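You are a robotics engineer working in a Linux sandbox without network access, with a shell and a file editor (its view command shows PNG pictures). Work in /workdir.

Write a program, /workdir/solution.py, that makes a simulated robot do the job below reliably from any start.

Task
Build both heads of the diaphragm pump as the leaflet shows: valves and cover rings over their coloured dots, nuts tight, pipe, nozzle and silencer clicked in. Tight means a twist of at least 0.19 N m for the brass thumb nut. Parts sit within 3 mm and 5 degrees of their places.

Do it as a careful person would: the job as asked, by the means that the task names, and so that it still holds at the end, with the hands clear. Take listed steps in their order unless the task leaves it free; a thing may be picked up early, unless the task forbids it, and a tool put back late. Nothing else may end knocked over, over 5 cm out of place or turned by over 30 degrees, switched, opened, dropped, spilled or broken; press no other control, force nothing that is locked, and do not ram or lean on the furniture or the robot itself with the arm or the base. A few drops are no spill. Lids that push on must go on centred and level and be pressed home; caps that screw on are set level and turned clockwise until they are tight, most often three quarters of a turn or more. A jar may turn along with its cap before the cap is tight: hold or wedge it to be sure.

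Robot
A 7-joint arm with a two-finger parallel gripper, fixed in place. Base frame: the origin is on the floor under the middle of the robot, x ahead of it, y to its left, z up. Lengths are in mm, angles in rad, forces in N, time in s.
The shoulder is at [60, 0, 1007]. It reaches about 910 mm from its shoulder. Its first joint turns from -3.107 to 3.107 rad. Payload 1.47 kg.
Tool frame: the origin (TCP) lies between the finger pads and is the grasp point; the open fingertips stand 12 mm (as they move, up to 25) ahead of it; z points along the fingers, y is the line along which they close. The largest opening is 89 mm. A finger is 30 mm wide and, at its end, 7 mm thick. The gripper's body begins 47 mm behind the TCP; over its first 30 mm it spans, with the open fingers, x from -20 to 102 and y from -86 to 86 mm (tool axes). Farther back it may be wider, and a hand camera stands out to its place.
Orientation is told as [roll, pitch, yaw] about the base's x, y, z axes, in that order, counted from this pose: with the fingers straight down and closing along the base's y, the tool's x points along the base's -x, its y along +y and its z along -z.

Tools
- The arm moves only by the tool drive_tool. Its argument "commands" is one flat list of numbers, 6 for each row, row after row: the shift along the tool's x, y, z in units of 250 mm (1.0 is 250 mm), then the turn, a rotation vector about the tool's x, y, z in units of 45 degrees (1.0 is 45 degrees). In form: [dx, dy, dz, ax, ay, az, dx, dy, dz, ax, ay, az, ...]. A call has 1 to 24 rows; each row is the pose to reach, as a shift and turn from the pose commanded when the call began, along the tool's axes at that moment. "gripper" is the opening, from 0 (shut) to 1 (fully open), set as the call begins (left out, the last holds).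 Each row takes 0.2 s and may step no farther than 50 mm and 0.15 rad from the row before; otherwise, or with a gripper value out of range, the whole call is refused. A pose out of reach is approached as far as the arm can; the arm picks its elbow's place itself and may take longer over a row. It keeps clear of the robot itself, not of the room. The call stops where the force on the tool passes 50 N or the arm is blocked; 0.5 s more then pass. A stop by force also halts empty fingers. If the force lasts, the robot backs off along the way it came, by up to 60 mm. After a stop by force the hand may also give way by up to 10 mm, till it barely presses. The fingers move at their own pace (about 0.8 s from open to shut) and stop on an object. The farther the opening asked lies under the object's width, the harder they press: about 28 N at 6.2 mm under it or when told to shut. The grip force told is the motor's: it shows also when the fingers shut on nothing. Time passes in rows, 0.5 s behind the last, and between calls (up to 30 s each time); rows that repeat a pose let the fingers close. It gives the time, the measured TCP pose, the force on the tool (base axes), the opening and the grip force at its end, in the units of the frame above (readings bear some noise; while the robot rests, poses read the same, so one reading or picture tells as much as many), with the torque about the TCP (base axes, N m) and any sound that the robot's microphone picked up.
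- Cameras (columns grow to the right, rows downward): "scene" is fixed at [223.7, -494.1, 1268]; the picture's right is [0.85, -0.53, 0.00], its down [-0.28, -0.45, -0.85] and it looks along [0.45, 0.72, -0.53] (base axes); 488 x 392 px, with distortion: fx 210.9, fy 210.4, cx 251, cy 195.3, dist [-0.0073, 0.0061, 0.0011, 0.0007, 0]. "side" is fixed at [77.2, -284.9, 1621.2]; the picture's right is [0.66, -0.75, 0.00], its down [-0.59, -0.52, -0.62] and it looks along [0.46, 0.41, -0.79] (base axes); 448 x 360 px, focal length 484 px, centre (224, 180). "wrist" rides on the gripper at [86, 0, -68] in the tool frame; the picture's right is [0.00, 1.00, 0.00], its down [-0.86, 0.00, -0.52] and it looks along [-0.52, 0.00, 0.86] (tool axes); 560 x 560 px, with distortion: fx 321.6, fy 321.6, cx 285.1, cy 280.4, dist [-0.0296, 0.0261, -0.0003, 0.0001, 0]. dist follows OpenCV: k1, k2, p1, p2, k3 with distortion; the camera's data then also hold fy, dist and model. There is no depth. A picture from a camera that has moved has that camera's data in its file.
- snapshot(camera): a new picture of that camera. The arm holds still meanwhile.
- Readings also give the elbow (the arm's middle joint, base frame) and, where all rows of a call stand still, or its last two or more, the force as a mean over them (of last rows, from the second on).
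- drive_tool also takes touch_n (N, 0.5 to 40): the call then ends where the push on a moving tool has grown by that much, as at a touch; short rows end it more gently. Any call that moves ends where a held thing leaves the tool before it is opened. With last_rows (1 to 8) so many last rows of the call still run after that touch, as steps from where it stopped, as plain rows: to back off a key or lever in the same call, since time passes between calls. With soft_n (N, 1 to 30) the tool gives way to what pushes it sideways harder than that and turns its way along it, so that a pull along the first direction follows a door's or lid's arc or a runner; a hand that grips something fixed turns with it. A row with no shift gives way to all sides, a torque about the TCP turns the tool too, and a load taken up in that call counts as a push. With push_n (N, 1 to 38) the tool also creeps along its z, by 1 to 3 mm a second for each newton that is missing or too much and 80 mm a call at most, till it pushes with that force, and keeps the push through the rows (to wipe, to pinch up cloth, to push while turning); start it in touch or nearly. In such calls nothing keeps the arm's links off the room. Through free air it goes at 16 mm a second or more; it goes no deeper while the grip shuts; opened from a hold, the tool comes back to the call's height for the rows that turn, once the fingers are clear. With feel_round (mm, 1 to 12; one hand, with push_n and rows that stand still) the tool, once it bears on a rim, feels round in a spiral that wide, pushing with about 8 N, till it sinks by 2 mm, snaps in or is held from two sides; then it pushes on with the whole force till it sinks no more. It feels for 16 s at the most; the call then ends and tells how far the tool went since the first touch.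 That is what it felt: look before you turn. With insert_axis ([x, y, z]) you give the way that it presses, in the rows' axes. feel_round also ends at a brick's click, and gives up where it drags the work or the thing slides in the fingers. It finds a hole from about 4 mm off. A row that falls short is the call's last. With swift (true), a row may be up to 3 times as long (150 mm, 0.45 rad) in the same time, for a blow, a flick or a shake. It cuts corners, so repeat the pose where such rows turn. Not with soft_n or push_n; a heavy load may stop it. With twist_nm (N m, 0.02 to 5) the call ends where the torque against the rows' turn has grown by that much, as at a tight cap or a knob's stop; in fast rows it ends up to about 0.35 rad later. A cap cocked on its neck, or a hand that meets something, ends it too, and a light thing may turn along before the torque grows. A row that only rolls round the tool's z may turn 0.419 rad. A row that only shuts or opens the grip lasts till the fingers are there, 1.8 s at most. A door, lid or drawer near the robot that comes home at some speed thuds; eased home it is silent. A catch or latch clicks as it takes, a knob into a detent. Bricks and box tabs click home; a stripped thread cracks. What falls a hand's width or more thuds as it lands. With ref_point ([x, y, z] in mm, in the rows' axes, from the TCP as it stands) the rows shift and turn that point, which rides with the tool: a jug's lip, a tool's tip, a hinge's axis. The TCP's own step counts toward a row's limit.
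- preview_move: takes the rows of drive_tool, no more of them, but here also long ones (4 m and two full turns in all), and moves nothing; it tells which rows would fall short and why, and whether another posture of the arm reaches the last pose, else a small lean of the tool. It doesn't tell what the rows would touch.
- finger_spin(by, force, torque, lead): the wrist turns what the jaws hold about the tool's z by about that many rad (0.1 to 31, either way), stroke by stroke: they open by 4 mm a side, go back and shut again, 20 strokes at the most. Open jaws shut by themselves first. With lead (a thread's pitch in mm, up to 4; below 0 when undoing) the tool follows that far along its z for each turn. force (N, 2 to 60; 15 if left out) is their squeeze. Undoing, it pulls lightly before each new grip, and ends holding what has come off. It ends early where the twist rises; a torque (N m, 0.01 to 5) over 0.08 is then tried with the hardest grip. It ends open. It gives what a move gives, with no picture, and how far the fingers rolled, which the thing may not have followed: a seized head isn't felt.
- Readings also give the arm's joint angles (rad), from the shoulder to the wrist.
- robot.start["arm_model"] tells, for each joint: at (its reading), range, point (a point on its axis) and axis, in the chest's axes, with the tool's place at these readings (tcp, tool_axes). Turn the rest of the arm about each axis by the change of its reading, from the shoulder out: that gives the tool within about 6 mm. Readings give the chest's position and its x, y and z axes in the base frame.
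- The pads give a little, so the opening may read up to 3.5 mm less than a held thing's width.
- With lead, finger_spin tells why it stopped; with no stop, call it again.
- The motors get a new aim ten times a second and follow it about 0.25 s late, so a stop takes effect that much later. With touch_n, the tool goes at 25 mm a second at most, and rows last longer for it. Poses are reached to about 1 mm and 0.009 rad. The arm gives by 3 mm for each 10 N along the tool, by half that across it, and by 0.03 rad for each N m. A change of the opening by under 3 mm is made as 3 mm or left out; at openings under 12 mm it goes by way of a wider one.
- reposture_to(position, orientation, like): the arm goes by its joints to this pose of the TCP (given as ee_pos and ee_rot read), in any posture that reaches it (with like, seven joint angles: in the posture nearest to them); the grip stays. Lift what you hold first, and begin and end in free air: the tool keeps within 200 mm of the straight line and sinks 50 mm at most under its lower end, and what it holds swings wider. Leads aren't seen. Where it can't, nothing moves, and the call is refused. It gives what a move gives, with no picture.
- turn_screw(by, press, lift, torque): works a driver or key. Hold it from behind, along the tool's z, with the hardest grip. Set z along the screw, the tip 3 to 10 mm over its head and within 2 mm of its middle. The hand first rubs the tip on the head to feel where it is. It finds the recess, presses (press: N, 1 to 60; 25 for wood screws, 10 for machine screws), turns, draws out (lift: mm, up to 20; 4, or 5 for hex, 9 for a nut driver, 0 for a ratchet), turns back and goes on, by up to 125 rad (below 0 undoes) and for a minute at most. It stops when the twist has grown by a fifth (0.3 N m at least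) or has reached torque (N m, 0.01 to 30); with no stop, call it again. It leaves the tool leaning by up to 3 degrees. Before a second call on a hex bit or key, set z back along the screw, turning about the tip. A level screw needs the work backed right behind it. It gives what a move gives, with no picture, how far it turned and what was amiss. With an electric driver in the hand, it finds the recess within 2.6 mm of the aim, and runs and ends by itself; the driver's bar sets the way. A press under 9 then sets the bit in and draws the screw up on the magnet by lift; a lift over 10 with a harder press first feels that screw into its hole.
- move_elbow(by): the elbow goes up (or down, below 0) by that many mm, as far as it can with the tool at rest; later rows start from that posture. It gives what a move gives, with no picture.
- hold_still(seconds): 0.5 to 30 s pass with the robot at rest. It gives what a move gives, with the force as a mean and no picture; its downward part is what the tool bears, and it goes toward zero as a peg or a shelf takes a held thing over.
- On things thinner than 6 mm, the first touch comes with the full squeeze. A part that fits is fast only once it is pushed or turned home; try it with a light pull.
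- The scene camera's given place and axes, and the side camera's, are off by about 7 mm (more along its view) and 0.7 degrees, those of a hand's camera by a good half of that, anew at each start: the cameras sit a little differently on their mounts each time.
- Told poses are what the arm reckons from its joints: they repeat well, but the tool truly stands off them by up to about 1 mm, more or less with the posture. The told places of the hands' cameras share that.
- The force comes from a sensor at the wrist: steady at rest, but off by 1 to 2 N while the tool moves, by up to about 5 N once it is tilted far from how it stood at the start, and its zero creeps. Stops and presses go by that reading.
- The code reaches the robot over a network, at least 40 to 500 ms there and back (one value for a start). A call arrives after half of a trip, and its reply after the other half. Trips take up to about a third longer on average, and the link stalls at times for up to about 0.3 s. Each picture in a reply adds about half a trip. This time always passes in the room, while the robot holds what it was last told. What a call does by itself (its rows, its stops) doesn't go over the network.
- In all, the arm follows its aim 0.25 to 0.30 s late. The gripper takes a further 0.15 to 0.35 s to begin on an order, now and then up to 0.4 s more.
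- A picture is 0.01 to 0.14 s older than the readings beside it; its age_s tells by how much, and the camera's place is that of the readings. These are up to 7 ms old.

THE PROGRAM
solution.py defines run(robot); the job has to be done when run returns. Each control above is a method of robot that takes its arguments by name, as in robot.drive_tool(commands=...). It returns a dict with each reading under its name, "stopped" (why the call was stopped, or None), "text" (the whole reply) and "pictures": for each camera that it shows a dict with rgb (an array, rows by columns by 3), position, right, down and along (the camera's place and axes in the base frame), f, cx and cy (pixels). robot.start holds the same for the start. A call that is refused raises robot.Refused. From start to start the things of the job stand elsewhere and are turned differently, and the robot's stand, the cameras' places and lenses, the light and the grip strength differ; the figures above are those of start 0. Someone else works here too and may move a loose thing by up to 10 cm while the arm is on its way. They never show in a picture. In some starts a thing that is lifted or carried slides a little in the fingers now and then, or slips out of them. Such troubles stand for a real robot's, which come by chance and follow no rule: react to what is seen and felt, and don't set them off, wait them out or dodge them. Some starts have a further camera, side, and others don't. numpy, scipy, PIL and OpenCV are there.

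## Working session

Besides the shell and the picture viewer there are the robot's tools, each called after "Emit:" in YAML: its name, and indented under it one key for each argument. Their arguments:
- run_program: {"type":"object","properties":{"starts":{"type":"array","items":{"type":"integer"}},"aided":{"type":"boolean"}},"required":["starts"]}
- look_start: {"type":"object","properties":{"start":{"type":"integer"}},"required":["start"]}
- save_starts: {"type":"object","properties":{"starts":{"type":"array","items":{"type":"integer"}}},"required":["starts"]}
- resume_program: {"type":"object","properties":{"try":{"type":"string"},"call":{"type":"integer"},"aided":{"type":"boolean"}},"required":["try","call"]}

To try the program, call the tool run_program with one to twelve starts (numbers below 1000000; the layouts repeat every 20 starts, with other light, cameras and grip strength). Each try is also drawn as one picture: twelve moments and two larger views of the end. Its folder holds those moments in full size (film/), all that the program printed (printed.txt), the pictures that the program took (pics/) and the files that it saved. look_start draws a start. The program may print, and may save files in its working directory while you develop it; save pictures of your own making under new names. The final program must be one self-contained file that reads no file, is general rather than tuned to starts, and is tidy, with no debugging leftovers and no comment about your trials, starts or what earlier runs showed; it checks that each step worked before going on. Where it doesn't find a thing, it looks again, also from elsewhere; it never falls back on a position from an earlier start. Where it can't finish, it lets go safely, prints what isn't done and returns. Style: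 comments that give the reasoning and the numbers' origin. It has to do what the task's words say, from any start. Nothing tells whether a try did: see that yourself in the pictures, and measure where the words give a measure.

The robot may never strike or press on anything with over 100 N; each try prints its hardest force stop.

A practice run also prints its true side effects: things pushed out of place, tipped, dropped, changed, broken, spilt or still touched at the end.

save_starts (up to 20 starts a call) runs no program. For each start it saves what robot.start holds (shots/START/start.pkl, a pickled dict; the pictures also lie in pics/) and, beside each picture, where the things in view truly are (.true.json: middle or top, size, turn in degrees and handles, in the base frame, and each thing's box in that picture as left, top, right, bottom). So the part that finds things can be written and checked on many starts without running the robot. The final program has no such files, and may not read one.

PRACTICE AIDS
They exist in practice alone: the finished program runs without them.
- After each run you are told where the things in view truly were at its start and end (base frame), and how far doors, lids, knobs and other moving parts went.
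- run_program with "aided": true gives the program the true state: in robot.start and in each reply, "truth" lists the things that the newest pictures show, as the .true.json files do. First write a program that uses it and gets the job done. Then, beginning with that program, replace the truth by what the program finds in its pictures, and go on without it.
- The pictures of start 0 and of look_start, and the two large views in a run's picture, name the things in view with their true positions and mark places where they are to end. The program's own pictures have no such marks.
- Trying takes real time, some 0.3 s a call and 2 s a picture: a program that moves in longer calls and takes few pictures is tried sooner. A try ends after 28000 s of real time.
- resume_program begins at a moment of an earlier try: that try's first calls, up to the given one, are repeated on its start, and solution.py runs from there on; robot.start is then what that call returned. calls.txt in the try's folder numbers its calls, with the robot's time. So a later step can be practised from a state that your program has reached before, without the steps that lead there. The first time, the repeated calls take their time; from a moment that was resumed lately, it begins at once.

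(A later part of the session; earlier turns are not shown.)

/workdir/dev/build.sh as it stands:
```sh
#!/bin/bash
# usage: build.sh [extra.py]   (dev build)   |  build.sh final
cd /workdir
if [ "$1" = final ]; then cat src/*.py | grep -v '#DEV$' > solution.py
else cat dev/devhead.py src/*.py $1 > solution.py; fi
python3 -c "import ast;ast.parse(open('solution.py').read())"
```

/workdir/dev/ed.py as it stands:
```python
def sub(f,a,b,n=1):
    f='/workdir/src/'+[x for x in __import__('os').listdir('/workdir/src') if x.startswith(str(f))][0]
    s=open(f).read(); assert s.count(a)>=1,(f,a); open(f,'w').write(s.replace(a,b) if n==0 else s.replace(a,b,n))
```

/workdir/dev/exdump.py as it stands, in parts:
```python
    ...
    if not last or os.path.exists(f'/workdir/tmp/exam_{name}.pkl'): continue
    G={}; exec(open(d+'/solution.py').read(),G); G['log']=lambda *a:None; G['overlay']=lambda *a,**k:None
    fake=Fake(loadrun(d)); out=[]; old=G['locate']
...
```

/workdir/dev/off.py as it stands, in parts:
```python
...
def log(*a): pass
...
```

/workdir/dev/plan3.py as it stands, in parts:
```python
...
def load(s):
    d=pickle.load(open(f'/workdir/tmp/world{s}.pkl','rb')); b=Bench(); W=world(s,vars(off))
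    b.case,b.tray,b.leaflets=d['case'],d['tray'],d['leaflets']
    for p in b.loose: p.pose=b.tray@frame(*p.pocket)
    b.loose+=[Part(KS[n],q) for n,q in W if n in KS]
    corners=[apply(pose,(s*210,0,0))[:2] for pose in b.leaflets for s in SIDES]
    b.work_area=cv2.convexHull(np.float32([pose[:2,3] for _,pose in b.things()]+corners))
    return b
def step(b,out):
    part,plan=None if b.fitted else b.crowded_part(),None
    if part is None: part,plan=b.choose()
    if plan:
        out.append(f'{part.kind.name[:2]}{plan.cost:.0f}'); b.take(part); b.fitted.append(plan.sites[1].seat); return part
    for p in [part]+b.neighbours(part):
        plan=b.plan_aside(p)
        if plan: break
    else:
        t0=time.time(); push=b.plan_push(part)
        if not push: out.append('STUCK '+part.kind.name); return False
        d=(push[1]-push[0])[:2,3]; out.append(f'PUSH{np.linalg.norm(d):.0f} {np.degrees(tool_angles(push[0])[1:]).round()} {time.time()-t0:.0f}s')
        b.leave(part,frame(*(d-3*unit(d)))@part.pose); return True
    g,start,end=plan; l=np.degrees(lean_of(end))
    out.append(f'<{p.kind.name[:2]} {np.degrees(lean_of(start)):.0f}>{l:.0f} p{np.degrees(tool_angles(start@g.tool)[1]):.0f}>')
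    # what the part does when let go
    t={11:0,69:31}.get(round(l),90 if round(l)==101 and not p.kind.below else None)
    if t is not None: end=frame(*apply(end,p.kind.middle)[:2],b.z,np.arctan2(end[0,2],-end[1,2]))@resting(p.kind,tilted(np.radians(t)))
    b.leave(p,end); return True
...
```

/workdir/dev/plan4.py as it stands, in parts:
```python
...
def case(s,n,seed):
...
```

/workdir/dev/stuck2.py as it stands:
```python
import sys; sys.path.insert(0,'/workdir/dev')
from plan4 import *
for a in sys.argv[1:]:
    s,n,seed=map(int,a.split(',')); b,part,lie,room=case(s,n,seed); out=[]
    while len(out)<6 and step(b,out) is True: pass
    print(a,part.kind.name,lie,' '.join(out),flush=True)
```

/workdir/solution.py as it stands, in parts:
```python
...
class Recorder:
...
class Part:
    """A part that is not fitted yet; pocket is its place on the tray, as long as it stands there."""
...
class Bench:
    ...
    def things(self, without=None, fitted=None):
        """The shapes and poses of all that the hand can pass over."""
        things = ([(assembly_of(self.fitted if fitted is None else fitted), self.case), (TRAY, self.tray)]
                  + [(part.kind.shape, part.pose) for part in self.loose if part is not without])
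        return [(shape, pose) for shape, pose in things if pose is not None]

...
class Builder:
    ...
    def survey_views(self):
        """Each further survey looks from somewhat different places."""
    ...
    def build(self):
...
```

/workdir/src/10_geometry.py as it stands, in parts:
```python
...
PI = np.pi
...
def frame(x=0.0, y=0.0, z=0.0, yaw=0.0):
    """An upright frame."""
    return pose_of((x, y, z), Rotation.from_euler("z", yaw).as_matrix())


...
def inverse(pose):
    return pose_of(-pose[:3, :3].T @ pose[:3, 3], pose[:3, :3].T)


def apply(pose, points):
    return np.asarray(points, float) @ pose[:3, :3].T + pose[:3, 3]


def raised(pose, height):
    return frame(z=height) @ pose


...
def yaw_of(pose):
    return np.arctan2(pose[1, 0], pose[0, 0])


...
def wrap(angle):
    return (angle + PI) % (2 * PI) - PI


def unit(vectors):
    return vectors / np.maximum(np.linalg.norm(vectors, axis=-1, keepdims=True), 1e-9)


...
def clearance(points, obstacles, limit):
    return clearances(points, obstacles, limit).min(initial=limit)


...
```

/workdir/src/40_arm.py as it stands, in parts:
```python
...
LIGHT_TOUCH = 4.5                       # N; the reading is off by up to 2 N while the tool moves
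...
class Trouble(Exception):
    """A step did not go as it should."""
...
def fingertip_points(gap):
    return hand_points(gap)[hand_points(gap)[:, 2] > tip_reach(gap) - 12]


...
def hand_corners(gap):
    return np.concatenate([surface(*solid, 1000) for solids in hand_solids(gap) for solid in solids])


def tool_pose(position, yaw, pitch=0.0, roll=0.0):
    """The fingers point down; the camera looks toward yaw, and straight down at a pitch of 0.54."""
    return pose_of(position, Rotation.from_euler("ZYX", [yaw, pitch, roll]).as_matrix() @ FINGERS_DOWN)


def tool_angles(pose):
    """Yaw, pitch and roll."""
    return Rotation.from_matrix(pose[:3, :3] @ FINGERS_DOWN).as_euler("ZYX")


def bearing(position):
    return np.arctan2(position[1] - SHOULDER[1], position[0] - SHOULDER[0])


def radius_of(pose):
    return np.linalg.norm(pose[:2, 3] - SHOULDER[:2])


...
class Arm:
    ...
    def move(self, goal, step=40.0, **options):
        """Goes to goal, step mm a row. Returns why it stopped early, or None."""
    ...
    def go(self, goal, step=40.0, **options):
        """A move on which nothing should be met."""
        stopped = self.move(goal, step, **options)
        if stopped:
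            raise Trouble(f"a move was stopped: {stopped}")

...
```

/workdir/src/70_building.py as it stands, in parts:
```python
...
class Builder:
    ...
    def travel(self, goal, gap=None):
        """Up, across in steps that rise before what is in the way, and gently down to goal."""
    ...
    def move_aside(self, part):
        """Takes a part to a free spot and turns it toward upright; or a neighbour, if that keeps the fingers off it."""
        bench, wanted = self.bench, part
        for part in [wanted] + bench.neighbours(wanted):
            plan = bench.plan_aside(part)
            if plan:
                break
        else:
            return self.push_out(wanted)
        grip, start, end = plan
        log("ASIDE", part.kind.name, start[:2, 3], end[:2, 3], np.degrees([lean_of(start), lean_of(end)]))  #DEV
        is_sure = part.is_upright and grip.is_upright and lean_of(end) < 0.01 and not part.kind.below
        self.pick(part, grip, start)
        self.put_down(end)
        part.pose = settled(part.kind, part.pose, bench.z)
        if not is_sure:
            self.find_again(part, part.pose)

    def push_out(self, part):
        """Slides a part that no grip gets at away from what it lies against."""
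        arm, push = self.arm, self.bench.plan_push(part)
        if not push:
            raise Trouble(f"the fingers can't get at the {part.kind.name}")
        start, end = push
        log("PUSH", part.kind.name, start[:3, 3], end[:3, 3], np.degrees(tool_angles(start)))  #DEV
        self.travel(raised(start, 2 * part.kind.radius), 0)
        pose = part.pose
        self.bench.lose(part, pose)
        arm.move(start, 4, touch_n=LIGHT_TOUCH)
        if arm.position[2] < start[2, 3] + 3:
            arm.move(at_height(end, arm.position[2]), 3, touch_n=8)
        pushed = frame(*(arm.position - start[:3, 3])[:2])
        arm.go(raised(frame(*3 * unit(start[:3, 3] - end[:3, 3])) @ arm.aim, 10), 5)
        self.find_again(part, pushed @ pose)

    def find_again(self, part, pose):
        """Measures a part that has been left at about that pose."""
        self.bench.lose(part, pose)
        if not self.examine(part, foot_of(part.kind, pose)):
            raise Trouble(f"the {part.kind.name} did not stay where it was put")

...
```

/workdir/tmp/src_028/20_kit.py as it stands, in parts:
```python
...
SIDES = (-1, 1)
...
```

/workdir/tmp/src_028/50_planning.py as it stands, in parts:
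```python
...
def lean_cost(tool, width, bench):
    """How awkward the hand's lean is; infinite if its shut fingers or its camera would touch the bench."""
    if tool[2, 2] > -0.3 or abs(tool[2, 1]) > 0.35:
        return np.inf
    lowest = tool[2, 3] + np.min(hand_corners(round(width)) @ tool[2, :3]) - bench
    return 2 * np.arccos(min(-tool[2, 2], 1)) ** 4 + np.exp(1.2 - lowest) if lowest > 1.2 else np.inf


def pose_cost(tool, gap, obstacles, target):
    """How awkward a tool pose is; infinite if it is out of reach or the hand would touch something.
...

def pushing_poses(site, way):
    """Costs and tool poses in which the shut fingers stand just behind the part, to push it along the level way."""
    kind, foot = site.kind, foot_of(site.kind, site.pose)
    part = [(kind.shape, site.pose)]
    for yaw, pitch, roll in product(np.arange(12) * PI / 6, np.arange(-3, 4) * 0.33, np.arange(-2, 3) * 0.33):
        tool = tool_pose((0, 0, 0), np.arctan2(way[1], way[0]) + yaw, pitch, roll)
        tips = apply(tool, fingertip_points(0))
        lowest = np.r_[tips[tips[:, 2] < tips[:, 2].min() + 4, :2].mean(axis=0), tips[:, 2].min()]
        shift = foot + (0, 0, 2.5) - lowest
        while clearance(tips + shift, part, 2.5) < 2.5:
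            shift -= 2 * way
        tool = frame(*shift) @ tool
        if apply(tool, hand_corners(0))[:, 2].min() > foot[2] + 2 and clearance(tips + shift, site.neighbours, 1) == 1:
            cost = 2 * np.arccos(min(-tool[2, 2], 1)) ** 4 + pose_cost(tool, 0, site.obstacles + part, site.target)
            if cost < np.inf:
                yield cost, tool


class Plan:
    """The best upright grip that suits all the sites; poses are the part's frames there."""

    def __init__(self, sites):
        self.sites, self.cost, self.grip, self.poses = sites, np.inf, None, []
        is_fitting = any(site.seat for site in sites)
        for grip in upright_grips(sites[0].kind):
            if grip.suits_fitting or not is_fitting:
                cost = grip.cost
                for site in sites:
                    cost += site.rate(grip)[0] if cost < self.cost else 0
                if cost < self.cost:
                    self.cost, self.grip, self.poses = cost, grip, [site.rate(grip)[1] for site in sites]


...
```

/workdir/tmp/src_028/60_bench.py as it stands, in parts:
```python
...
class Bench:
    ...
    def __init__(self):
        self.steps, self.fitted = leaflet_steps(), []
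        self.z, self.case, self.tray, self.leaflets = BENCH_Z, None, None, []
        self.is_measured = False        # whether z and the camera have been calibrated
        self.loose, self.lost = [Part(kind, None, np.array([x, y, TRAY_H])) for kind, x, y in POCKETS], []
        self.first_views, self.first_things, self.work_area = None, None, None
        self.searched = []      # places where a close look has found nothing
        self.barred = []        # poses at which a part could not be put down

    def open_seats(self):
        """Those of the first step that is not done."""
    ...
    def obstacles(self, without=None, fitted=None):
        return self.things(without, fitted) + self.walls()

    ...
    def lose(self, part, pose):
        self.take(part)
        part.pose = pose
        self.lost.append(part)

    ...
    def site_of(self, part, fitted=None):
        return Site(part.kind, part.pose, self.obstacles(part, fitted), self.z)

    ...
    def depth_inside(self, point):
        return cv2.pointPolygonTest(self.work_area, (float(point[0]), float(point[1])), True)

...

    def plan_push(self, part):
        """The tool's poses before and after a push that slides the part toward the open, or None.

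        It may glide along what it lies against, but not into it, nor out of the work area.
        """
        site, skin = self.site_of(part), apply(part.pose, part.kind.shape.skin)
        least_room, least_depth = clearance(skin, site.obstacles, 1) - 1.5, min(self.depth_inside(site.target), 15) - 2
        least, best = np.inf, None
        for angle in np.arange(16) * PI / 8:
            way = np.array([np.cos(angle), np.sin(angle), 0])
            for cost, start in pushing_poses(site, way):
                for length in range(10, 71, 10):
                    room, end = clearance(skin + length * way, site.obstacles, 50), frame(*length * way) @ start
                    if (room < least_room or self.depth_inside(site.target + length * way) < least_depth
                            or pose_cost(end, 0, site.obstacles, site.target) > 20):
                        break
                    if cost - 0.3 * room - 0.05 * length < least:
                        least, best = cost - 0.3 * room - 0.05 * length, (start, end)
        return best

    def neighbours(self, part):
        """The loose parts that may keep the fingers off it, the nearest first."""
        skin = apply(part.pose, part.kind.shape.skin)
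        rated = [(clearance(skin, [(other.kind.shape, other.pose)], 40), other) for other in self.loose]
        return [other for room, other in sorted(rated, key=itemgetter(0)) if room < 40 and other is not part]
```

```bash
cd /workdir && cp -r src tmp/src_push && cat dev/ed.py && python3 - <<'EOF'
import re
p='src/50_planning.py'; s=open(p).read()
a=s.index('def pushing_poses'); b=s.index('class Plan:')
s=s[:a]+'''def dragging_poses(site):
    """Costs and tool poses in which the shut fingertips rest on the part's top, near its middle; the best first."""
    skin, rated = apply(site.pose, site.kind.shape.skin), []
    top = skin[skin[:, 2] > site.target[2] - 1]
    offsets = [(0, 0, 0)] + [(x, y, 0) for x, y in product(SIDES, SIDES) if site.kind.is_plate]
    for offset, yaw, pitch, roll in product(offsets, np.arange(12) * PI / 6, np.arange(-3, 4) * 0.3, (0, -0.3, 0.3)):
        spot = top[np.argmin(np.linalg.norm(top - site.target - 14 * np.array(offset), axis=1))]
        tool = tool_pose((0, 0, 0), yaw, pitch, roll)
        tips = apply(tool, fingertip_points(0))
        tool = frame(*spot - tips[tips[:, 2] < tips[:, 2].min() + 1.5].mean(axis=0)) @ tool
        cost = lean_cost(tool, 0, site.bench) + 3 * np.linalg.norm(offset)
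        rated.append((cost + pose_cost(raised(tool, -2), 0, site.obstacles, site.target), tool))
    return sorted((option for option in rated if option[0] < np.inf), key=itemgetter(0))


'''+s[b:]
open(p,'w').write(s)

p='src/60_bench.py'; s=open(p).read()
a=s.index('    def plan_push'); b=s.index('    def neighbours')
s=s[:a]+'''    def ways_out(self, site):
        """Merits and level shifts that slide a part toward the open and into easy reach, the best first.

        It may glide along what it lies against, but not into it, nor out of the work area.
        Across its axis, a round part would roll out from under the fingers.
        """
        skin, rated = apply(site.pose, site.kind.shape.skin), []
        least_room, least_depth = clearance(skin, site.obstacles, 1) - 1.5, min(self.depth_inside(site.target), 15) - 2
        for angle in np.arange(16) * PI / 8:
            way = np.array([np.cos(angle), np.sin(angle), 0])
            merit = 0 if site.kind.is_plate else 5 * abs(way @ site.pose[:3, 2])
            merit -= 10 * sum(np.linalg.norm(site.target + 30 * way - tried) < 20 for tried in self.dragged)
            for length in range(10, 81, 10):
                room, end = clearance(skin + length * way, site.obstacles, 50), site.target + length * way
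                if room < least_room or self.depth_inside(end) < least_depth:
                    break
                strain = max(abs(radius_of(frame(*end)) - 460) - 180, 0)
                rated.append((merit + 0.3 * room + 0.05 * length - 0.1 * strain, length * way))
        return sorted(rated, key=itemgetter(0), reverse=True)

    def plan_drag(self, part):
        """The tool's poses before and after it drags the part by its top, or None."""
        site, least, best = self.site_of(part), np.inf, None
        starts = dragging_poses(site)
        for (merit, shift), (cost, start) in product(self.ways_out(site), starts):
            way = [frame(*share * shift) @ raised(start, -2) for share in (1, 0.5, 0.75, 0.25)]
            if cost - merit < least and all(pose_cost(tool, 0, site.obstacles, site.target) < np.inf for tool in way):
                least, best = cost - merit, (start, frame(*shift) @ start)
        return best

'''+s[b:]
s=s.replace('''        self.barred = []        # poses at which a part could not be put down
''','''        self.barred = []        # poses at which a part could not be put down
        self.dragged = []       # for each drag so far, the point 30 mm along its way
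''')
open(p,'w').write(s)

p='src/70_building.py'; s=open(p).read()
a=s.index('    def push_out'); b=s.index('    def find_again')
s=s[:a]+'''    def drag_out(self, part):
        """Slides a part that no grip gets at into the open. The rubber pads hold on its top better than the bench."""
        arm, bench, pose, drag = self.arm, self.bench, part.pose, self.bench.plan_drag(part)
        if not drag:
            raise Trouble(f"the fingers can't get at the {part.kind.name}")
        start, end = drag
        shift = (end - start)[:3, 3]
        log("DRAG", part.kind.name, start[:3, 3], end[:3, 3], np.degrees(tool_angles(start)))  #DEV
        bench.dragged.append(bench.site_of(part).target + 30 * unit(shift))
        self.travel(raised(start, 10), 0)
        bench.lose(part, pose)
        if arm.move(raised(start, -5), 1, touch_n=LIGHT_TOUCH):
            # 1.5 mm more make a push of about 4 N.
            arm.move(frame(*shift) @ raised(arm.aim, -1.5), 2.5, touch_n=15)
        moved = frame(*(arm.position - start[:3, 3])[:2])
        arm.go(raised(arm.aim, 15), 5)
        self.find_again(part, moved @ pose)

'''+s[b:]
s=s.replace('self.push_out(wanted)','self.drag_out(wanted)')
open(p,'w').write(s)
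EOF
cat dev/off.py; sed -i 's/b.plan_push(part)/b.plan_drag(part)/; s/frame(\*(d-3\*unit(d)))@part.pose/frame(*(0.9*d))@part.pose/' dev/plan3.py; grep -h "PUSH\|STUCK" tmp/[c-fpw]*.txt | cut -c1-220 | head -60
```

```text
def sub(f,a,b,n=1):
    f='/workdir/src/'+[x for x in __import__('os').listdir('/workdir/src') if x.startswith(str(f))][0]
    s=open(f).read(); assert s.count(a)>=1,(f,a); open(f,'w').write(s.replace(a,b) if n==0 else s.replace(a,b,n))
import glob,pickle,sys,os,cv2,numpy as np
np.set_printoptions(precision=2,suppress=True,linewidth=200)
sys.path.insert(0,'/workdir/dev')
from mos import mosaic
def log(*a): pass
def extra(r): return ''
def overlay(*a,**k): pass
for _f in sorted(glob.glob('/workdir/src/*.py')): exec(compile(open(_f).read(),_f,'exec'))
def rundir(n): return glob.glob(f'/workdir/runs/{int(n):03d}_*')[0]
def loadrec(n):
    out=[]; f=open(rundir(n)+'/rec.pkl','rb')
    while True:
        try: out.append(pickle.load(f))
        except EOFError: return out
def picof(rec,i):
    p=dict(rec[i][2]['pictures']['wrist']); p['rgb']=cv2.imdecode(p['rgb'],1); return p
def viewof(rec,i,corr=np.eye(4)):
    j=i
    while 'finger_gap' not in rec[j][2]: j-=1
    return View(picof(rec,i),rec[j][2]['finger_gap'],corr)
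def draw(view,items,k=3,box=None,size=None):
    im=cv2.resize(view.rgb.astype('uint8')[:,:,::-1],None,fx=k,fy=k,interpolation=cv2.INTER_CUBIC)
    for it in items:
        for u in view.edges_of(*it)[1]: cv2.circle(im,tuple(int(a) for a in (u+.5)*k),1,(255,0,255),-1)
    if box: x,y,w=[int(k*b) for b in box]; im=im[max(y,0):y+w,max(x,0):x+w]
    return cv2.resize(im,(size,size),interpolation=cv2.INTER_AREA) if size else im
D=np.array([1,1,1,57.3,57.3,57.3])
def loadrun(d):
    out=[]; f=open(glob.glob('/workdir/runs/'+d)[0]+'/rec.pkl','rb')
    while True:
        try: out.append(pickle.load(f))
        except EOFError: return out
def survey_views(s):
    rec=loadrun((f'0[01][09]_start{s}' if s<40 else f'015_start{s}')); return [viewof(rec,i) for i,r in enumerate(rec) if r[0]=='snapshot']
5,14,2010 pipe (100.3, 0) <no 0>0 p0> PUSH10 [0. 0.] 19s <pi 100>100 p-19> <pi 100>0 p61> pi0
13,13,2017 thumb nut (67, 0) STUCK thumb nut
17,15,3006 nozzle (90, 0) PUSH10 [-38.  19.] 22s STUCK nozzle
2,10,3034 thumb nut (180, 0) PUSH10 [-19.  19.] 29s STUCK thumb nut
12,12,2021 thumb nut (90, 0) STUCK thumb nut
2,10,3003 thumb nut (90, 0) PUSH20 [-19.  38.] 35s PUSH10 [-38.   0.] 30s STUCK thumb nut
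3,7,3007 red valve (180, 0) STUCK red valve
11,5,3017 green valve (90, 0) PUSH10 [19.  0.] 28s PUSH10 [ 0. 38.] 26s STUCK green valve
13,15,3020 nozzle (100, 0) PUSH10 [38. 19.] 39s PUSH10 [-19.  19.] 34s PUSH10 [-19.  19.] 31s PUSH10 [-19.  19.] 34s STUCK nozzle
17,7,3001 green valve (90, 0) <pi 0>0 p-0> PUSH60 [-19.  19.] 32s <gr 90>90 p-1> <gr 90>11 p51> gr3
7 2 9 valve block (0, 90) room 9 r 392: <th 0>0 p0> <th 0>0 p0> STUCK valve block 418
16 15 1003 nozzle (90, 0) room 3 r 609: STUCK nozzle 14
6 12 1006 thumb nut (67, 0) room 23 r 475: STUCK thumb nut 20
15 4 1011 green valve (90, 0) room 2 r 489: <pi 0>0 p0> STUCK green valve 7
14 12 1012 thumb nut (90, 0) room 7 r 447: STUCK thumb nut 44
15 8 1016 blue cover (0, 90) room 60 r 723: STUCK blue cover 2
```

```bash
cd /workdir && sed -i 's/^    out=\[\]$/    out=[]/' dev/stuck2.py && (timeout 560 python3 dev/stuck2.py 5,14,2010 13,13,2017 17,15,3006 2,10,3034 12,12,2021 2,10,3003 16,15,1003 > tmp/g0.txt 2>&1 & timeout 560 python3 dev/stuck2.py 3,7,3007 11,5,3017 13,15,3020 17,7,3001 6,12,1006 15,4,1011 14,12,1012 15,8,1016 > tmp/g1.txt 2>&1; wait); cat tmp/g0.txt tmp/g1.txt
```

```text
5,14,2010 pipe (100.3, 0) <no 0>0 p0> PUSH80 [-17.   0.] 1s <pi 100>100 p-2> <pi 100>0 p61> pi0
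13,13,2017 thumb nut (67, 0) STUCK thumb nut
17,15,3006 nozzle (90, 0) PUSH80 [52. 17.] 2s <no 90>100 p-24> <no 100>0 p61> no7
2,10,3034 thumb nut (180, 0) STUCK thumb nut
12,12,2021 thumb nut (90, 0) STUCK thumb nut
2,10,3003 thumb nut (90, 0) PUSH80 [-52.   0.] 1s <th 90>11 p56> th1
16,15,1003 nozzle (90, 0) STUCK nozzle
3,7,3007 red valve (180, 0) STUCK red valve
11,5,3017 green valve (90, 0) STUCK green valve
13,15,3020 nozzle (100, 0) PUSH70 [52. -0.] 2s <no 100>100 p-3> <no 100>0 p61> no7
17,7,3001 green valve (90, 0) <pi 0>0 p-0> PUSH50 [-17.  17.] 1s <gr 90>90 p-1> <gr 90>11 p51> gr3
6,12,1006 thumb nut (67, 0) PUSH80 [ 0. 17.] 1s <th 67>0 p-24> th1
15,4,1011 green valve (90, 0) <pi 0>0 p0> PUSH60 [-17. -17.] 1s <gr 90>11 p51> re1
14,12,1012 thumb nut (90, 0) STUCK thumb nut
15,8,1016 blue cover (0, 90) <bl 90>90 p-25> <bl 90>0 p-21> si2
```

```bash
cd /workdir && cat > dev/stuck3.py <<'EOF'
import sys; sys.path.insert(0,'/workdir/dev')
from plan4 import *
for a in sys.argv[1:]:
    s,n,seed=map(int,a.split(',')); b,part,lie,room=case(s,n,seed)
    site=b.site_of(part); loc=apply(inverse(b.case),site.target); lt=apply(inverse(b.tray),site.target)
    skin=apply(part.pose,part.kind.shape.skin)
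    print(a,part.kind.name,lie,'case',loc.round(),'tray',lt.round(),'r',round(radius_of(part.pose)),'room',[round(clearance(skin,[t],99)) for t in b.obstacles(part)][:2],'caseyaw-bearing',round(np.degrees(wrap(yaw_of(b.case)-bearing(site.target)))),'starts',len(dragging_poses(site)),'ways',len(b.ways_out(site)))
    n=0; best=[]
    for yaw,pitch,roll in product(np.arange(24)*PI/12,np.arange(-8,9)*0.15,np.arange(-4,5)*0.2):
        tool=tool_pose((0,0,0),yaw,pitch,roll); tips=apply(tool,fingertip_points(0))
        tool=frame(*site.target-tips[tips[:,2]<tips[:,2].min()+1.5].mean(axis=0))@tool
        if apply(tool,hand_corners(0))[:,2].min()>b.z+3 and pose_cost(raised(tool,-2),0,site.obstacles,site.target)<np.inf: best.append((round(np.degrees(yaw)),round(pitch,2),round(roll,2)))
    print('   ',len(best),sorted(best,key=lambda x:abs(x[1])+abs(x[2]))[:8],flush=True)
EOF
timeout 560 python3 dev/stuck3.py 13,13,2017 2,10,3034 12,12,2021 16,15,1003 3,7,3007 11,5,3017 14,12,1012
```

```text
13,13,2017 thumb nut (67, 0) case [  1. -62.  26.] tray [132. -59.  26.] r 473 room [3, 31] caseyaw-bearing 176 starts 0 ways 59
    0 []
2,10,3034 thumb nut (180, 0) case [-68. -63.  15.] tray [ 164. -135.   15.] r 372 room [5, 96] caseyaw-bearing -99 starts 0 ways 74
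    4 [(90, np.float64(0.9), np.float64(-0.2)), (90, np.float64(1.2), np.float64(0.0)), (105, np.float64(1.2), np.float64(0.2)), (135, np.float64(1.2), np.float64(0.2))]
12,12,2021 thumb nut (90, 0) case [ 261. -115.   24.] tray [-45. 175.  24.] r 772 room [99, 99] caseyaw-bearing 59 starts 0 ways 63
    0 []
16,15,1003 nozzle (90, 0) case [-87. -58.  20.] tray [160.  18.  20.] r 609 room [3, 47] caseyaw-bearing 154 starts 0 ways 60
    0 []
3,7,3007 red valve (180, 0) case [-52.  59.  20.] tray [238.  39.  20.] r 513 room [6, 99] caseyaw-bearing -97 starts 0 ways 44
    0 []
11,5,3017 green valve (90, 0) case [-58.  91.  13.] tray [182. -22.  13.] r 537 room [10, 81] caseyaw-bearing -7 starts 0 ways 68
    2 [(90, np.float64(0.45), np.float64(-0.4)), (90, np.float64(0.6), np.float64(-0.4))]
14,12,1012 thumb nut (90, 0) case [-56.  71.  24.] tray [213. -52.  24.] r 447 room [7, 99] caseyaw-bearing 5 starts 0 ways 56
    1 [(0, np.float64(0.15), np.float64(-0.6))]
```

```bash
cd /workdir && python3 - <<'EOF'
p='src/50_planning.py'; s=open(p).read()
a=s.index('def dragging_poses'); b=s.index('class Plan:')
s=s[:a]+'''def dragging_poses(site):
    """Costs and tool poses in which the shut fingertips rest on the part's top, near its middle; the best first."""
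    skin, rated = apply(site.pose, site.kind.shape.skin), []
    top = skin[skin[:, 2] > site.target[2] - 1]
    for x, y in ((0, 0), (1, 0), (0, 1), (-1, 0), (0, -1)):
        spot = top[np.argmin(np.linalg.norm(top - site.target - site.kind.radius / 2 * np.array([x, y, 0]), axis=1))]
        for yaw, pitch, roll in product(np.arange(24) * PI / 12, np.arange(-4, 5) * 0.3, np.arange(-2, 3) * 0.3):
            tool = tool_pose((0, 0, 0), yaw, pitch, roll)
            tips = apply(tool, fingertip_points(0))
            tool = frame(*spot - tips[tips[:, 2] < tips[:, 2].min() + 1.5].mean(axis=0)) @ tool
            if apply(tool, hand_corners(0))[:, 2].min() > spot[2] - 3:
                cost = 2 * np.arccos(min(-tool[2, 2], 1)) ** 4 + 4 * np.hypot(x, y)
                rated.append((cost + pose_cost(raised(tool, -2), 0, site.obstacles, site.target), tool))
    return sorted((option for option in rated if option[0] < np.inf), key=itemgetter(0))


'''+s[b:]
open(p,'w').write(s)
EOF
python3 - <<'EOF'
import sys; sys.path.insert(0,'/workdir/dev')
from ed import sub
sub(60,"starts = dragging_poses(site)\n","starts = dragging_poses(site)[:60]\n")
EOF
(timeout 560 python3 dev/stuck2.py 5,14,2010 13,13,2017 17,15,3006 2,10,3034 12,12,2021 2,10,3003 16,15,1003 > tmp/g0.txt 2>&1 & timeout 560 python3 dev/stuck2.py 3,7,3007 11,5,3017 13,15,3020 17,7,3001 6,12,1006 15,4,1011 14,12,1012 15,8,1016 > tmp/g1.txt 2>&1; wait); cat tmp/g0.txt tmp/g1.txt
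```

```text
5,14,2010 pipe (100.3, 0) <no 0>0 p0> PUSH80 [-17.   0.] 13s <pi 100>100 p-2> <pi 100>0 p61> pi0
13,13,2017 thumb nut (67, 0) STUCK thumb nut
17,15,3006 nozzle (90, 0) PUSH80 [52. 17.] 25s <no 90>100 p-24> <no 100>0 p61> no7
2,10,3034 thumb nut (180, 0) PUSH80 [52.  0.] 19s <th 180>101 p61> <th 90>11 p-21> th1
12,12,2021 thumb nut (90, 0) STUCK thumb nut
2,10,3003 thumb nut (90, 0) PUSH80 [52. -0.] 17s <th 90>11 p56> th1
16,15,1003 nozzle (90, 0) STUCK nozzle
3,7,3007 red valve (180, 0) STUCK red valve
11,5,3017 green valve (90, 0) PUSH80 [  0. -34.] 15s <gr 90>11 p51> gr1
13,15,3020 nozzle (100, 0) PUSH70 [52. 17.] 22s <no 100>100 p-3> <no 100>0 p61> no7
17,7,3001 green valve (90, 0) <pi 0>0 p-0> PUSH50 [-17.  17.] 14s <gr 90>90 p-1> <gr 90>11 p51> gr3
6,12,1006 thumb nut (67, 0) PUSH80 [ 0. 17.] 15s <th 67>0 p-24> th1
15,4,1011 green valve (90, 0) <pi 0>0 p0> PUSH60 [-17. -17.] 10s <gr 90>11 p51> re1
14,12,1012 thumb nut (90, 0) PUSH80 [  0. -34.] 19s <th 90>11 p-21> th1
15,8,1016 blue cover (0, 90) <bl 90>90 p-25> <bl 90>0 p-21> si2
```

```bash
cd /workdir && cat dev/replay.py; grep -n "map\|PART\|calibrated\|leaflet\|PUSH\|EXAMINED\|case?" runs/027_start193/log.txt | cut -c1-330 | head -30;  grep -n "map\|PART\|calibrated\|leaflet\|PUSH\|EXAMINED\|case?" runs/027_start192/log.txt | cut -c1-330 | head -50
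```

```text
import sys,time; sys.path.insert(0,'/workdir/dev')
import off
from off import *
off.check_map=lambda b:None
off.DEG=D; off.SKIP_NUTS=True
class Fake:
    class Refused(Exception): pass
    def __init__(s,rec): s.rec=rec; s.i=0; s.start=rec[0][2]
    def __getattr__(s,n):
        def f(**kw):
            s.i+=1; assert s.rec[s.i][0]==n,(s.i,n,s.rec[s.i][0])
            o=dict(s.rec[s.i][2])
            if n=='snapshot': o['pictures']={'wrist':picof(s.rec,s.i)}
            return o
        return f
def surveyed(run):
    b=Builder(Fake(loadrun(run))); b.survey(); return b
19:[26]    case? [548. -28.] 174.903 0.933 [2.83 2.89 3.72]
43:[54] calibrated [2.7  3.11 3.05] [534.73 -28.97 720.33] 179.976 0.916
44:[54]    leaflet [(array([705.,  -9.]), 1.55), (array([709.,  17.]), 1.28), (array([705., -20.]), 1.37), (array([712.,  42.]), 1.28), (array([700., -57.]), 1.24), (array([718.,  99.]), 1.01), (array([722., 127.]), 1.02), (array([716.,  79.]), 0.98), (array([725., 151.]), 0.92), (array([715.,  69.]), 1.03), (array([802., -12.])
64:[54] map [('blue c', [558.0, -363.0]), ('silver', [587.0, -247.0]), ('valve ', [379.0, -222.0]), ('valve ', [434.0, -352.0]), ('thumb ', [407.0, 131.0]), ('thumb ', [485.0, 200.0]), ('thumb ', [433.0, 209.0]), ('thumb ', [397.0, 30.0]), ('green ', [686.0, 283.0]), ('green ', [357.0, 203.0]), ('red va', [490.0, 145.0]), ('red 
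65:[54] PART diaphragm [55.   0.  66.2] 2.7 83.9
110:[91] PART diaphragm [-55.    0.   66.2] 2.468 174.1
156:[129] PART valve block [55.   0.  66.2] 1.067 239.5
203:[168] PART valve block [-55.    0.   66.2] 1.073 306.8
235:[207]    case? [534.86 -28.75] 179.996 0.923 [2.38 1.83 3.13]
236:[207]    leaflet [(array([706.,  -9.]), 1.58), (array([709.,  13.]), 1.33), (array([706., -17.]), 1.5), (array([712.,  39.]), 1.33), (array([700., -63.]), 1.3), (array([719.,  98.]), 1.23), (array([722., 125.]), 1.14), (array([717.,  82.]), 1.16), (array([725., 148.]), 1.11), (array([714.,  53.]), 1.16), (array([696., -96.])
250:[207] map [('blue c', [558.0, -363.0]), ('silver', [587.0, -247.0]), ('thumb ', [407.0, 131.0]), ('thumb ', [485.0, 200.0]), ('thumb ', [433.0, 209.0]), ('thumb ', [397.0, 30.0]), ('green ', [686.0, 283.0]), ('green ', [357.0, 203.0]), ('red va', [490.0, 145.0]), ('red va', [384.0, -29.0])] 368.2 76.359
289:[246] EXAMINED valve block [ 428.77 -292.17  720.33] [ 428.43 -292.03  732.33] 0.0 0.949 1409 5 True
290:[246] PART valve block [-55.    0.   66.2] 1.072 454.4
339:[287] PART red valve [69.   0.  80.7] 1.842 538.7
384:[324] PART red valve [-41.    0.   80.7] 1.38 597.6
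434:[366] PART green valve [-69.    0.   80.7] 2.913 667.0
474:[415]    case? [535.01 -28.67] 179.96 0.857 [2.44 2.66 3.28]
475:[415]    leaflet [(array([705.,  -9.]), 1.5), (array([709.,  15.]), 1.14), (array([705., -19.]), 1.27), (array([712.,  42.]), 1.12), (array([700., -61.]), 1.09), (array([ 691., -141.]), 0.88), (array([ 693., -116.]), 0.95), (array([ 689., -156.]), 0.9), (array([696., -89.]), 0.91), (array([ 684., -194.]), 0.86), (array([720.
486:[415] map [('blue c', [558.0, -363.0]), ('silver', [587.0, -247.0]), ('thumb ', [407.0, 131.0]), ('thumb ', [485.0, 200.0]), ('thumb ', [433.0, 209.0]), ('thumb ', [397.0, 30.0]), ('green ', [686.0, 283.0])] 746.5 137.454
525:[455] EXAMINED green valve [536.    46.   720.33] [538.73  43.21 726.97] 90.0 0.84 637 5 True
526:[455] PUSH green valve [504.64  46.82 747.07] [554.64  46.82 747.07] [-150.      0.     37.82]
576:[508] EXAMINED green valve [589.05  43.19 720.33] [579.09  53.63 726.97] 90.0 0.438 701 5 False
598:[537]    case? [535.01 -28.67] 179.96 0.872 [2.36 2.74 3.28]
599:[537]    leaflet [(array([705.,  -9.]), 1.5), (array([709.,  18.]), 1.14), (array([704., -19.]), 1.36), (array([712.,  42.]), 1.15), (array([700., -57.]), 1.18), (array([719., 100.]), 0.9), (array([723., 124.]), 0.83), (array([716.,  80.]), 0.88), (array([726., 150.]), 0.82), (array([716.,  69.]), 0.91), (array([199., 322.])
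610:[537] map [('blue c', [558.0, -363.0]), ('silver', [587.0, -247.0]), ('thumb ', [407.0, 131.0]), ('thumb ', [485.0, 200.0]), ('thumb ', [433.0, 209.0]), ('thumb ', [397.0, 30.0]), ('green ', [686.0, 283.0])] 1006.4 207.123
649:[577] EXAMINED green valve [570.    62.   720.33] [572.71  61.3  726.97] 90.0 0.809 828 5 True
726:[653] EXAMINED green valve [ 439.59 -259.72  720.33] [ 439.85 -260.58  726.97] 90.0 0.872 1039 5 True
813:[739] EXAMINED green valve [ 440.07 -260.04  720.33] [ 440.51 -263.96  730.33] 0.0 0.843 977 5 True
814:[739] PART green valve [-69.    0.   80.7] 2.913 1405.3
860:[777] PART green valve [41.   0.  80.7] 2.913 1473.3
19:[26]    case? [628.  24.] 78.405 0.879 [ 1.99 -0.67  3.53]
43:[54] calibrated [ 2.79 -0.02  2.62] [628.5  24.8 720.5] 77.729 0.864
44:[54]    leaflet [(array([767.,  66.]), 1.49), (array([770.,  92.]), 1.27), (array([765.,  37.]), 1.25), (array([772., 109.]), 1.3), (array([763.,  12.]), 1.23), (array([762.,   6.]), 1.14), (array([765.,  37.]), 1.2), (array([760., -18.]), 1.14), (array([767.,  66.]), 1.44), (array([758., -42.]), 1.13), (array([755., -61.]), 
64:[54] map [('blue c', [624.0, -216.0]), ('silver', [545.0, -131.0]), ('valve ', [446.0, -243.0]), ('valve ', [401.0, -137.0]), ('thumb ', [802.0, 306.0]), ('thumb ', [399.0, 304.0]), ('thumb ', [497.0, 426.0]), ('thumb ', [451.0, 211.0]), ('green ', [705.0, 408.0]), ('green ', [541.0, 428.0]), ('red va', [415.0, 254.0]), ('red
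65:[54] PART diaphragm [55.   0.  66.2] 2.66 88.1
111:[92] PART diaphragm [-55.    0.   66.2] 2.422 178.7
157:[130] PART valve block [-55.    0.   66.2] 0.996 241.1
204:[169] PART valve block [55.   0.  66.2] 0.985 306.7
251:[208] PART red valve [-41.    0.   80.7] 1.281 372.1
298:[247] PART red valve [69.   0.  80.7] 1.296 434.6
330:[286]    case? [629.33  24.73] 77.819 0.894 [2.4  0.44 3.35]
331:[286]    leaflet [(array([767.,  67.]), 1.53), (array([770.,  94.]), 1.3), (array([767.,  59.]), 1.45), (array([772., 113.]), 1.29), (array([762.,  12.]), 1.24), (array([761.,   5.]), 1.21), (array([764.,  37.]), 1.25), (array([760., -11.]), 1.2), (array([767.,  67.]), 1.51), (array([757., -42.]), 1.21), (array([872.,  34.])
343:[286] map [('blue c', [624.0, -216.0]), ('silver', [545.0, -131.0]), ('thumb ', [802.0, 306.0]), ('thumb ', [399.0, 304.0]), ('thumb ', [497.0, 426.0]), ('thumb ', [451.0, 211.0]), ('green ', [705.0, 408.0]), ('green ', [541.0, 428.0])] 499.8 80.827
382:[326] EXAMINED red valve [466.08 266.17 720.5 ] [466.83 266.43 730.5 ] 0.0 0.854 990 5 True
383:[326] PART red valve [69.   0.  80.7] 1.281 600.4
466:[397] PART green valve [41.   0.  80.7] 2.958 729.8
517:[440] PART green valve [-69.    0.   80.7] 2.993 797.0
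557:[489]    case? [629.33  25.34] 77.829 0.881 [ 2.49 -0.33  3.56]
558:[489]    leaflet [(array([766.,  67.]), 1.42), (array([767.,  77.]), 1.38), (array([766.,  58.]), 1.22), (array([771., 116.]), 1.14), (array([761.,  13.]), 1.14), (array([761.,  13.]), 1.09), (array([766.,  58.]), 1.23), (array([760.,  -4.]), 1.07), (array([766.,  67.]), 1.37), (array([757., -40.]), 1.06), (array([755., -63.
568:[489] map [('blue c', [624.0, -216.0]), ('silver', [545.0, -131.0]), ('thumb ', [802.0, 306.0]), ('thumb ', [399.0, 304.0]), ('thumb ', [497.0, 426.0]), ('thumb ', [451.0, 211.0])] 872.9 135.422
609:[531] EXAMINED green valve [560.  420.  720.5] [559.39 422.96 727.14] 90.0 0.765 1021 5 True
673:[594] EXAMINED green valve [480.01 340.69 720.5 ] [479.53 335.27 727.14] 90.0 0.805 1033 5 True
752:[672] EXAMINED green valve [420.28 120.46 720.5 ] [420.07 123.85 730.5 ] 0.0 0.846 987 5 True
753:[672] PART green valve [-69.    0.   80.7] 2.993 1250.4
801:[712] PART silver cover [55.   0.  90.2] 4.391 1321.7
874:[773] PART blue cover [-55.    0.   90.2] 1.973 1432.0
926:[817] PART thumb nut [ 55.  -35.5 118.2] 1.064 1505.3
981:[862] PART thumb nut [-55.   35.5 118.2] 1.064 1738.8
1040:[911] PART thumb nut [ 55.   35.5 118.2] 1.064 1982.5
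1097:[959] PUSH thumb nut [763.72 291.63 748.22] [772.95 295.45 748.22] [-97.5    0.    18.91]
1147:[1012] EXAMINED thumb nut [811.09 309.69 720.5 ] [802.42 306.27 727.95] 0.0 0.783 451 5 True
1241:[1105] EXAMINED thumb nut [ 540.08 -159.4   720.5 ] [ 539.68 -158.98  727.95] 0.0 0.814 674 5 True
1242:[1105] PART thumb nut [-55.  -35.5 118.2] 1.064 2503.8
1300:[1153] PART pipe [  0.    0.  118.2] 0.064 2737.9
1388:[1226] PART nozzle [-69.    0.  118.2] 7.108 2846.9
1459:[1288] PART silencer [ 69.    0.  118.2] 1.577 2950.8
```

```bash
cd /workdir && cat > dev/state.py <<'EOF'
# usage: state.py rundir call  -> dev/x_state.py: a harness that resumes with the state the run had at that call
import sys,os,pickle,base64,glob,cv2,zlib,numpy as np
run=glob.glob('/workdir/runs/'+sys.argv[1])[0]; N=int(sys.argv[2])
os.makedirs(f'/workdir/tmp/rp{N}',exist_ok=True); os.chdir(f'/workdir/tmp/rp{N}')
rec=[]; f=open(run+'/rec.pkl','rb')
while len(rec)<=N: rec.append(pickle.load(f))
class Done(BaseException): pass
class Fake:
    class Refused(Exception): pass
    def __init__(s): s.i=0; s.start=rec[0][2]
    def __getattr__(s,n):
        def f(**kw):
            if s.i>=N: raise Done()
            s.i+=1; assert rec[s.i][0]==n,(s.i,n,rec[s.i][0])
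            o=dict(rec[s.i][2]); o['pictures']={c:{**p,'rgb':cv2.imdecode(p['rgb'],1)} for c,p in o['pictures'].items()}
            return o
        return f
G={}; exec(open(run+'/solution.py').read(),G); G['overlay']=lambda *a,**k:None
b=G['Builder'](Fake())
try: b.build()
except Done: pass
B=b.bench; seats=sum(B.steps,[])
st=dict(z=B.z,case=B.case,tray=B.tray,leaflets=B.leaflets,work_area=B.work_area,fitted=[seats.index(s) for s in B.fitted],
  loose=[(p.kind.name,p.pose,p.pocket) for p in B.loose],lost=[(p.kind.name,p.pose,p.pocket) for p in B.lost],correction=b.arm.correction)
pickle.dump(st,open(f'/workdir/tmp/state_{os.path.basename(run)}_{N}.pkl','wb')); print(len(st['fitted']),[x[0] for x in st['loose']],[x[0] for x in st['lost']])
EOF
cat > dev/mkx.py <<'EOF'
import sys,base64,pickle,glob
sts={}
for f in glob.glob('/workdir/tmp/state_0*.pkl'):
    sts[f]=open(f,'rb').read()
f=glob.glob(f'/workdir/tmp/state_{sys.argv[1]}.pkl')[0]
open('/workdir/dev/x_state.py','w').write(f'''

def run(robot):
    import base64
    st=_pk.loads(base64.b64decode({base64.b64encode(sts[f])!r}))
    robot=Recorder(robot); b=Builder(robot); B=b.bench; seats=sum(B.steps,[]); K={{s.kind.name:s.kind for s in seats}}
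    B.z,B.case,B.tray,B.leaflets,B.work_area=[st[k] for k in ('z','case','tray','leaflets','work_area')]
    B.fitted=[seats[i] for i in st['fitted']]; B.is_measured=True; b.arm.correction=st['correction']
    B.loose=[Part(K[k],p,q) for k,p,q in st['loose']]; B.lost=[Part(K[k],p,q) for k,p,q in st['lost']]
    B.first_views,B.first_things=b.survey_views(),B.things()
    n=len(B.fitted)+{int(sys.argv[2])}; old=B.open_seats
    B.open_seats=lambda: old() if len(B.fitted)<n else []
    first=[1]; s0=b.survey
    b.survey=lambda: first.pop() if first else s0()
    b.build()
''')
EOF
(timeout 570 python3 dev/state.py 027_start193 455 > tmp/g0.txt 2>&1 & timeout 570 python3 dev/state.py 028_start218 563 > tmp/g1.txt 2>&1; wait); cat tmp/g0.txt tmp/g1.txt
```

```text
Trouble: the valve block is no longer where it was seen. Looking again.
Trouble: the part slipped out of the fingers. Looking again.
6 ['nozzle', 'silencer', 'pipe', 'blue cover', 'silver cover', 'thumb nut', 'thumb nut', 'thumb nut', 'thumb nut', 'green valve', 'green valve'] []
Trouble: the silver cover is no longer where it was seen. Looking again.
Trouble: the part slipped out of the fingers. Looking again.
9 ['nozzle', 'silencer', 'pipe', 'thumb nut', 'thumb nut', 'thumb nut', 'thumb nut', 'silver cover'] []
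```

```bash
cd /workdir && python3 dev/mkx.py 028_start218_563 1 && dev/build.sh dev/x_state.py && (nohup python3 dev/state.py 027_start192 959 > tmp/g0.txt 2>&1 &) ; tail -c 900 solution.py
```

```text
gSaBRLAIWUaBaHlFKUKEsBSwRLBIaUaAqJQ4CSxWZ/jv/vP2URG3+UkoM/h0FAwX3XcL+tUOuGzJXyvxE9dz+6n4O/jt7BaHj/7z8JPXK0YRR5v9DEzeftYPY/T/kAd9qZcD8Pu1XNWD15Px0VsPXG/+8/oN+OJqHeE0AAAAAAAAAAAAAAAAAAAAAAAAAAAAAAAAAAAAAAAADwP5R0lGJ1Lg=='))
    robot=Recorder(robot); b=Builder(robot); B=b.bench; seats=sum(B.steps,[]); K={s.kind.name:s.kind for s in seats}
    B.z,B.case,B.tray,B.leaflets,B.work_area=[st[k] for k in ('z','case','tray','leaflets','work_area')]
    B.fitted=[seats[i] for i in st['fitted']]; B.is_measured=True; b.arm.correction=st['correction']
    B.loose=[Part(K[k],p,q) for k,p,q in st['loose']]; B.lost=[Part(K[k],p,q) for k,p,q in st['lost']]
    B.first_views,B.first_things=b.survey_views(),B.things()
    n=len(B.fitted)+1; old=B.open_seats
    B.open_seats=lambda: old() if len(B.fitted)<n else []
    first=[1]; s0=b.survey
    b.survey=lambda: first.pop() if first else s0()
    b.build()
```

Emit:
resume_program:
  try: "028_start218"
  call: 563

```text
start 218: the program ran to its end; ended at 2163 s after 614 calls; force stops 0; side effects: none; picture: runs/030_start218/film.png
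truly, at the start (base frame, mm): pump crankcase middle [671.0, 311.0, 784.0], turned -46.0 degrees; black diaphragm middle [474.0, 555.0, 736.0], turned -45.0 degrees; cream valve block middle [664.0, 83.0, 732.0], turned -23.0 degrees; green check valve middle [277.0, 439.0, 730.0], turned 127.0 degrees; red check valve middle [577.0, 379.0, 730.0], turned 68.0 degrees; blue head cover middle [794.0, 38.0, 734.0], turned -45.0 degrees; black diaphragm middle [520.0, 510.0, 736.0], turned -45.0 degrees; cream valve block middle [504.0, 222.0, 732.0], turned 61.0 degrees; green check valve middle [431.0, 286.0, 730.0], turned -118.0 degrees; red check valve middle [243.0, 412.0, 730.0], turned -53.0 degrees; silver head cover middle [816.0, 255.0, 734.0], turned -32.0 degrees; brass thumb nut middle [408.0, 346.0, 727.0], turned -57.0 degrees; brass thumb nut middle [292.0, 485.0, 727.0], turned -41.0 degrees; brass thumb nut middle [644.0, 484.0, 727.0], turned -81.0 degrees; brass thumb nut middle [384.0, 567.0, 727.0], turned -122.0 degrees; copper bridge pipe middle [494.0, 457.0, 751.0], turned -45.0 degrees
truly, at the end (base frame, mm): pump crankcase middle [671.0, 311.0, 784.0], turned -46.0 degrees; cream valve block middle [673.0, 236.0, 798.0], turned -47.0 degrees; blue head cover middle [597.0, 316.0, 824.0], turned -47.0 degrees; cream valve block middle [597.0, 316.0, 798.0], turned 134.0 degrees; green check valve middle [664.0, 247.0, 811.0], turned -111.0 degrees; red check valve middle [682.0, 226.0, 811.0], turned -167.0 degrees; silver head cover middle [778.0, 283.0, 734.0], turned -29.0 degrees; brass thumb nut middle [408.0, 346.0, 727.0], turned -57.0 degrees; brass thumb nut middle [292.0, 485.0, 727.0], turned -41.0 degrees; brass thumb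 nut middle [644.0, 484.0, 727.0], turned -81.0 degrees; brass thumb nut middle [384.0, 567.0, 727.0], turned -122.0 degrees; copper bridge pipe middle [494.0, 457.0, 751.0], turned -45.0 degrees; green inlet nozzle middle [562.0, 467.0, 747.0], turned -45.0 degrees; red exhaust silencer middle [435.0, 515.0, 752.0], turned -45.0 degrees; diaphragm pump leaflet middle [801.0, 528.0, 853.0], turned -43.0 degrees; grey parts holder middle [498.0, 491.0, 728.0], turned -45.0 degrees
Trouble: the silver cover did not stay where it was put. Looking again.
Trouble: the silver cover did not stay where it was put. Looking again.
Trouble: the silver cover is no longer where it was seen. Looking again.
Trouble: the silver cover is no longer where it was seen. Looking again.
Trouble: the silver cover is no longer where it was seen. Looking again.
Trouble: the silver cover is no longer where it was seen. Looking again.
Trouble: the silver cover is no longer where it was seen. Looking again.
Not done: the silver cover at (55, 0) on the crankcase.
Not done: the thumb nut at (-55, -36) on the crankcase.
Not done: the thumb nut at (-55, 36) on the crankcase.
Not done: the thumb nut at (55, -36) on the crankcase.
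Not done: the thumb nut at (55, 36) on the crankcase.
Not done: the pipe at (0, 0) on the crankcase.
Not done: the nozzle at (-69, 0) on the crankcase.
Not done: the silencer at (69, 0) on the crankcase.
```

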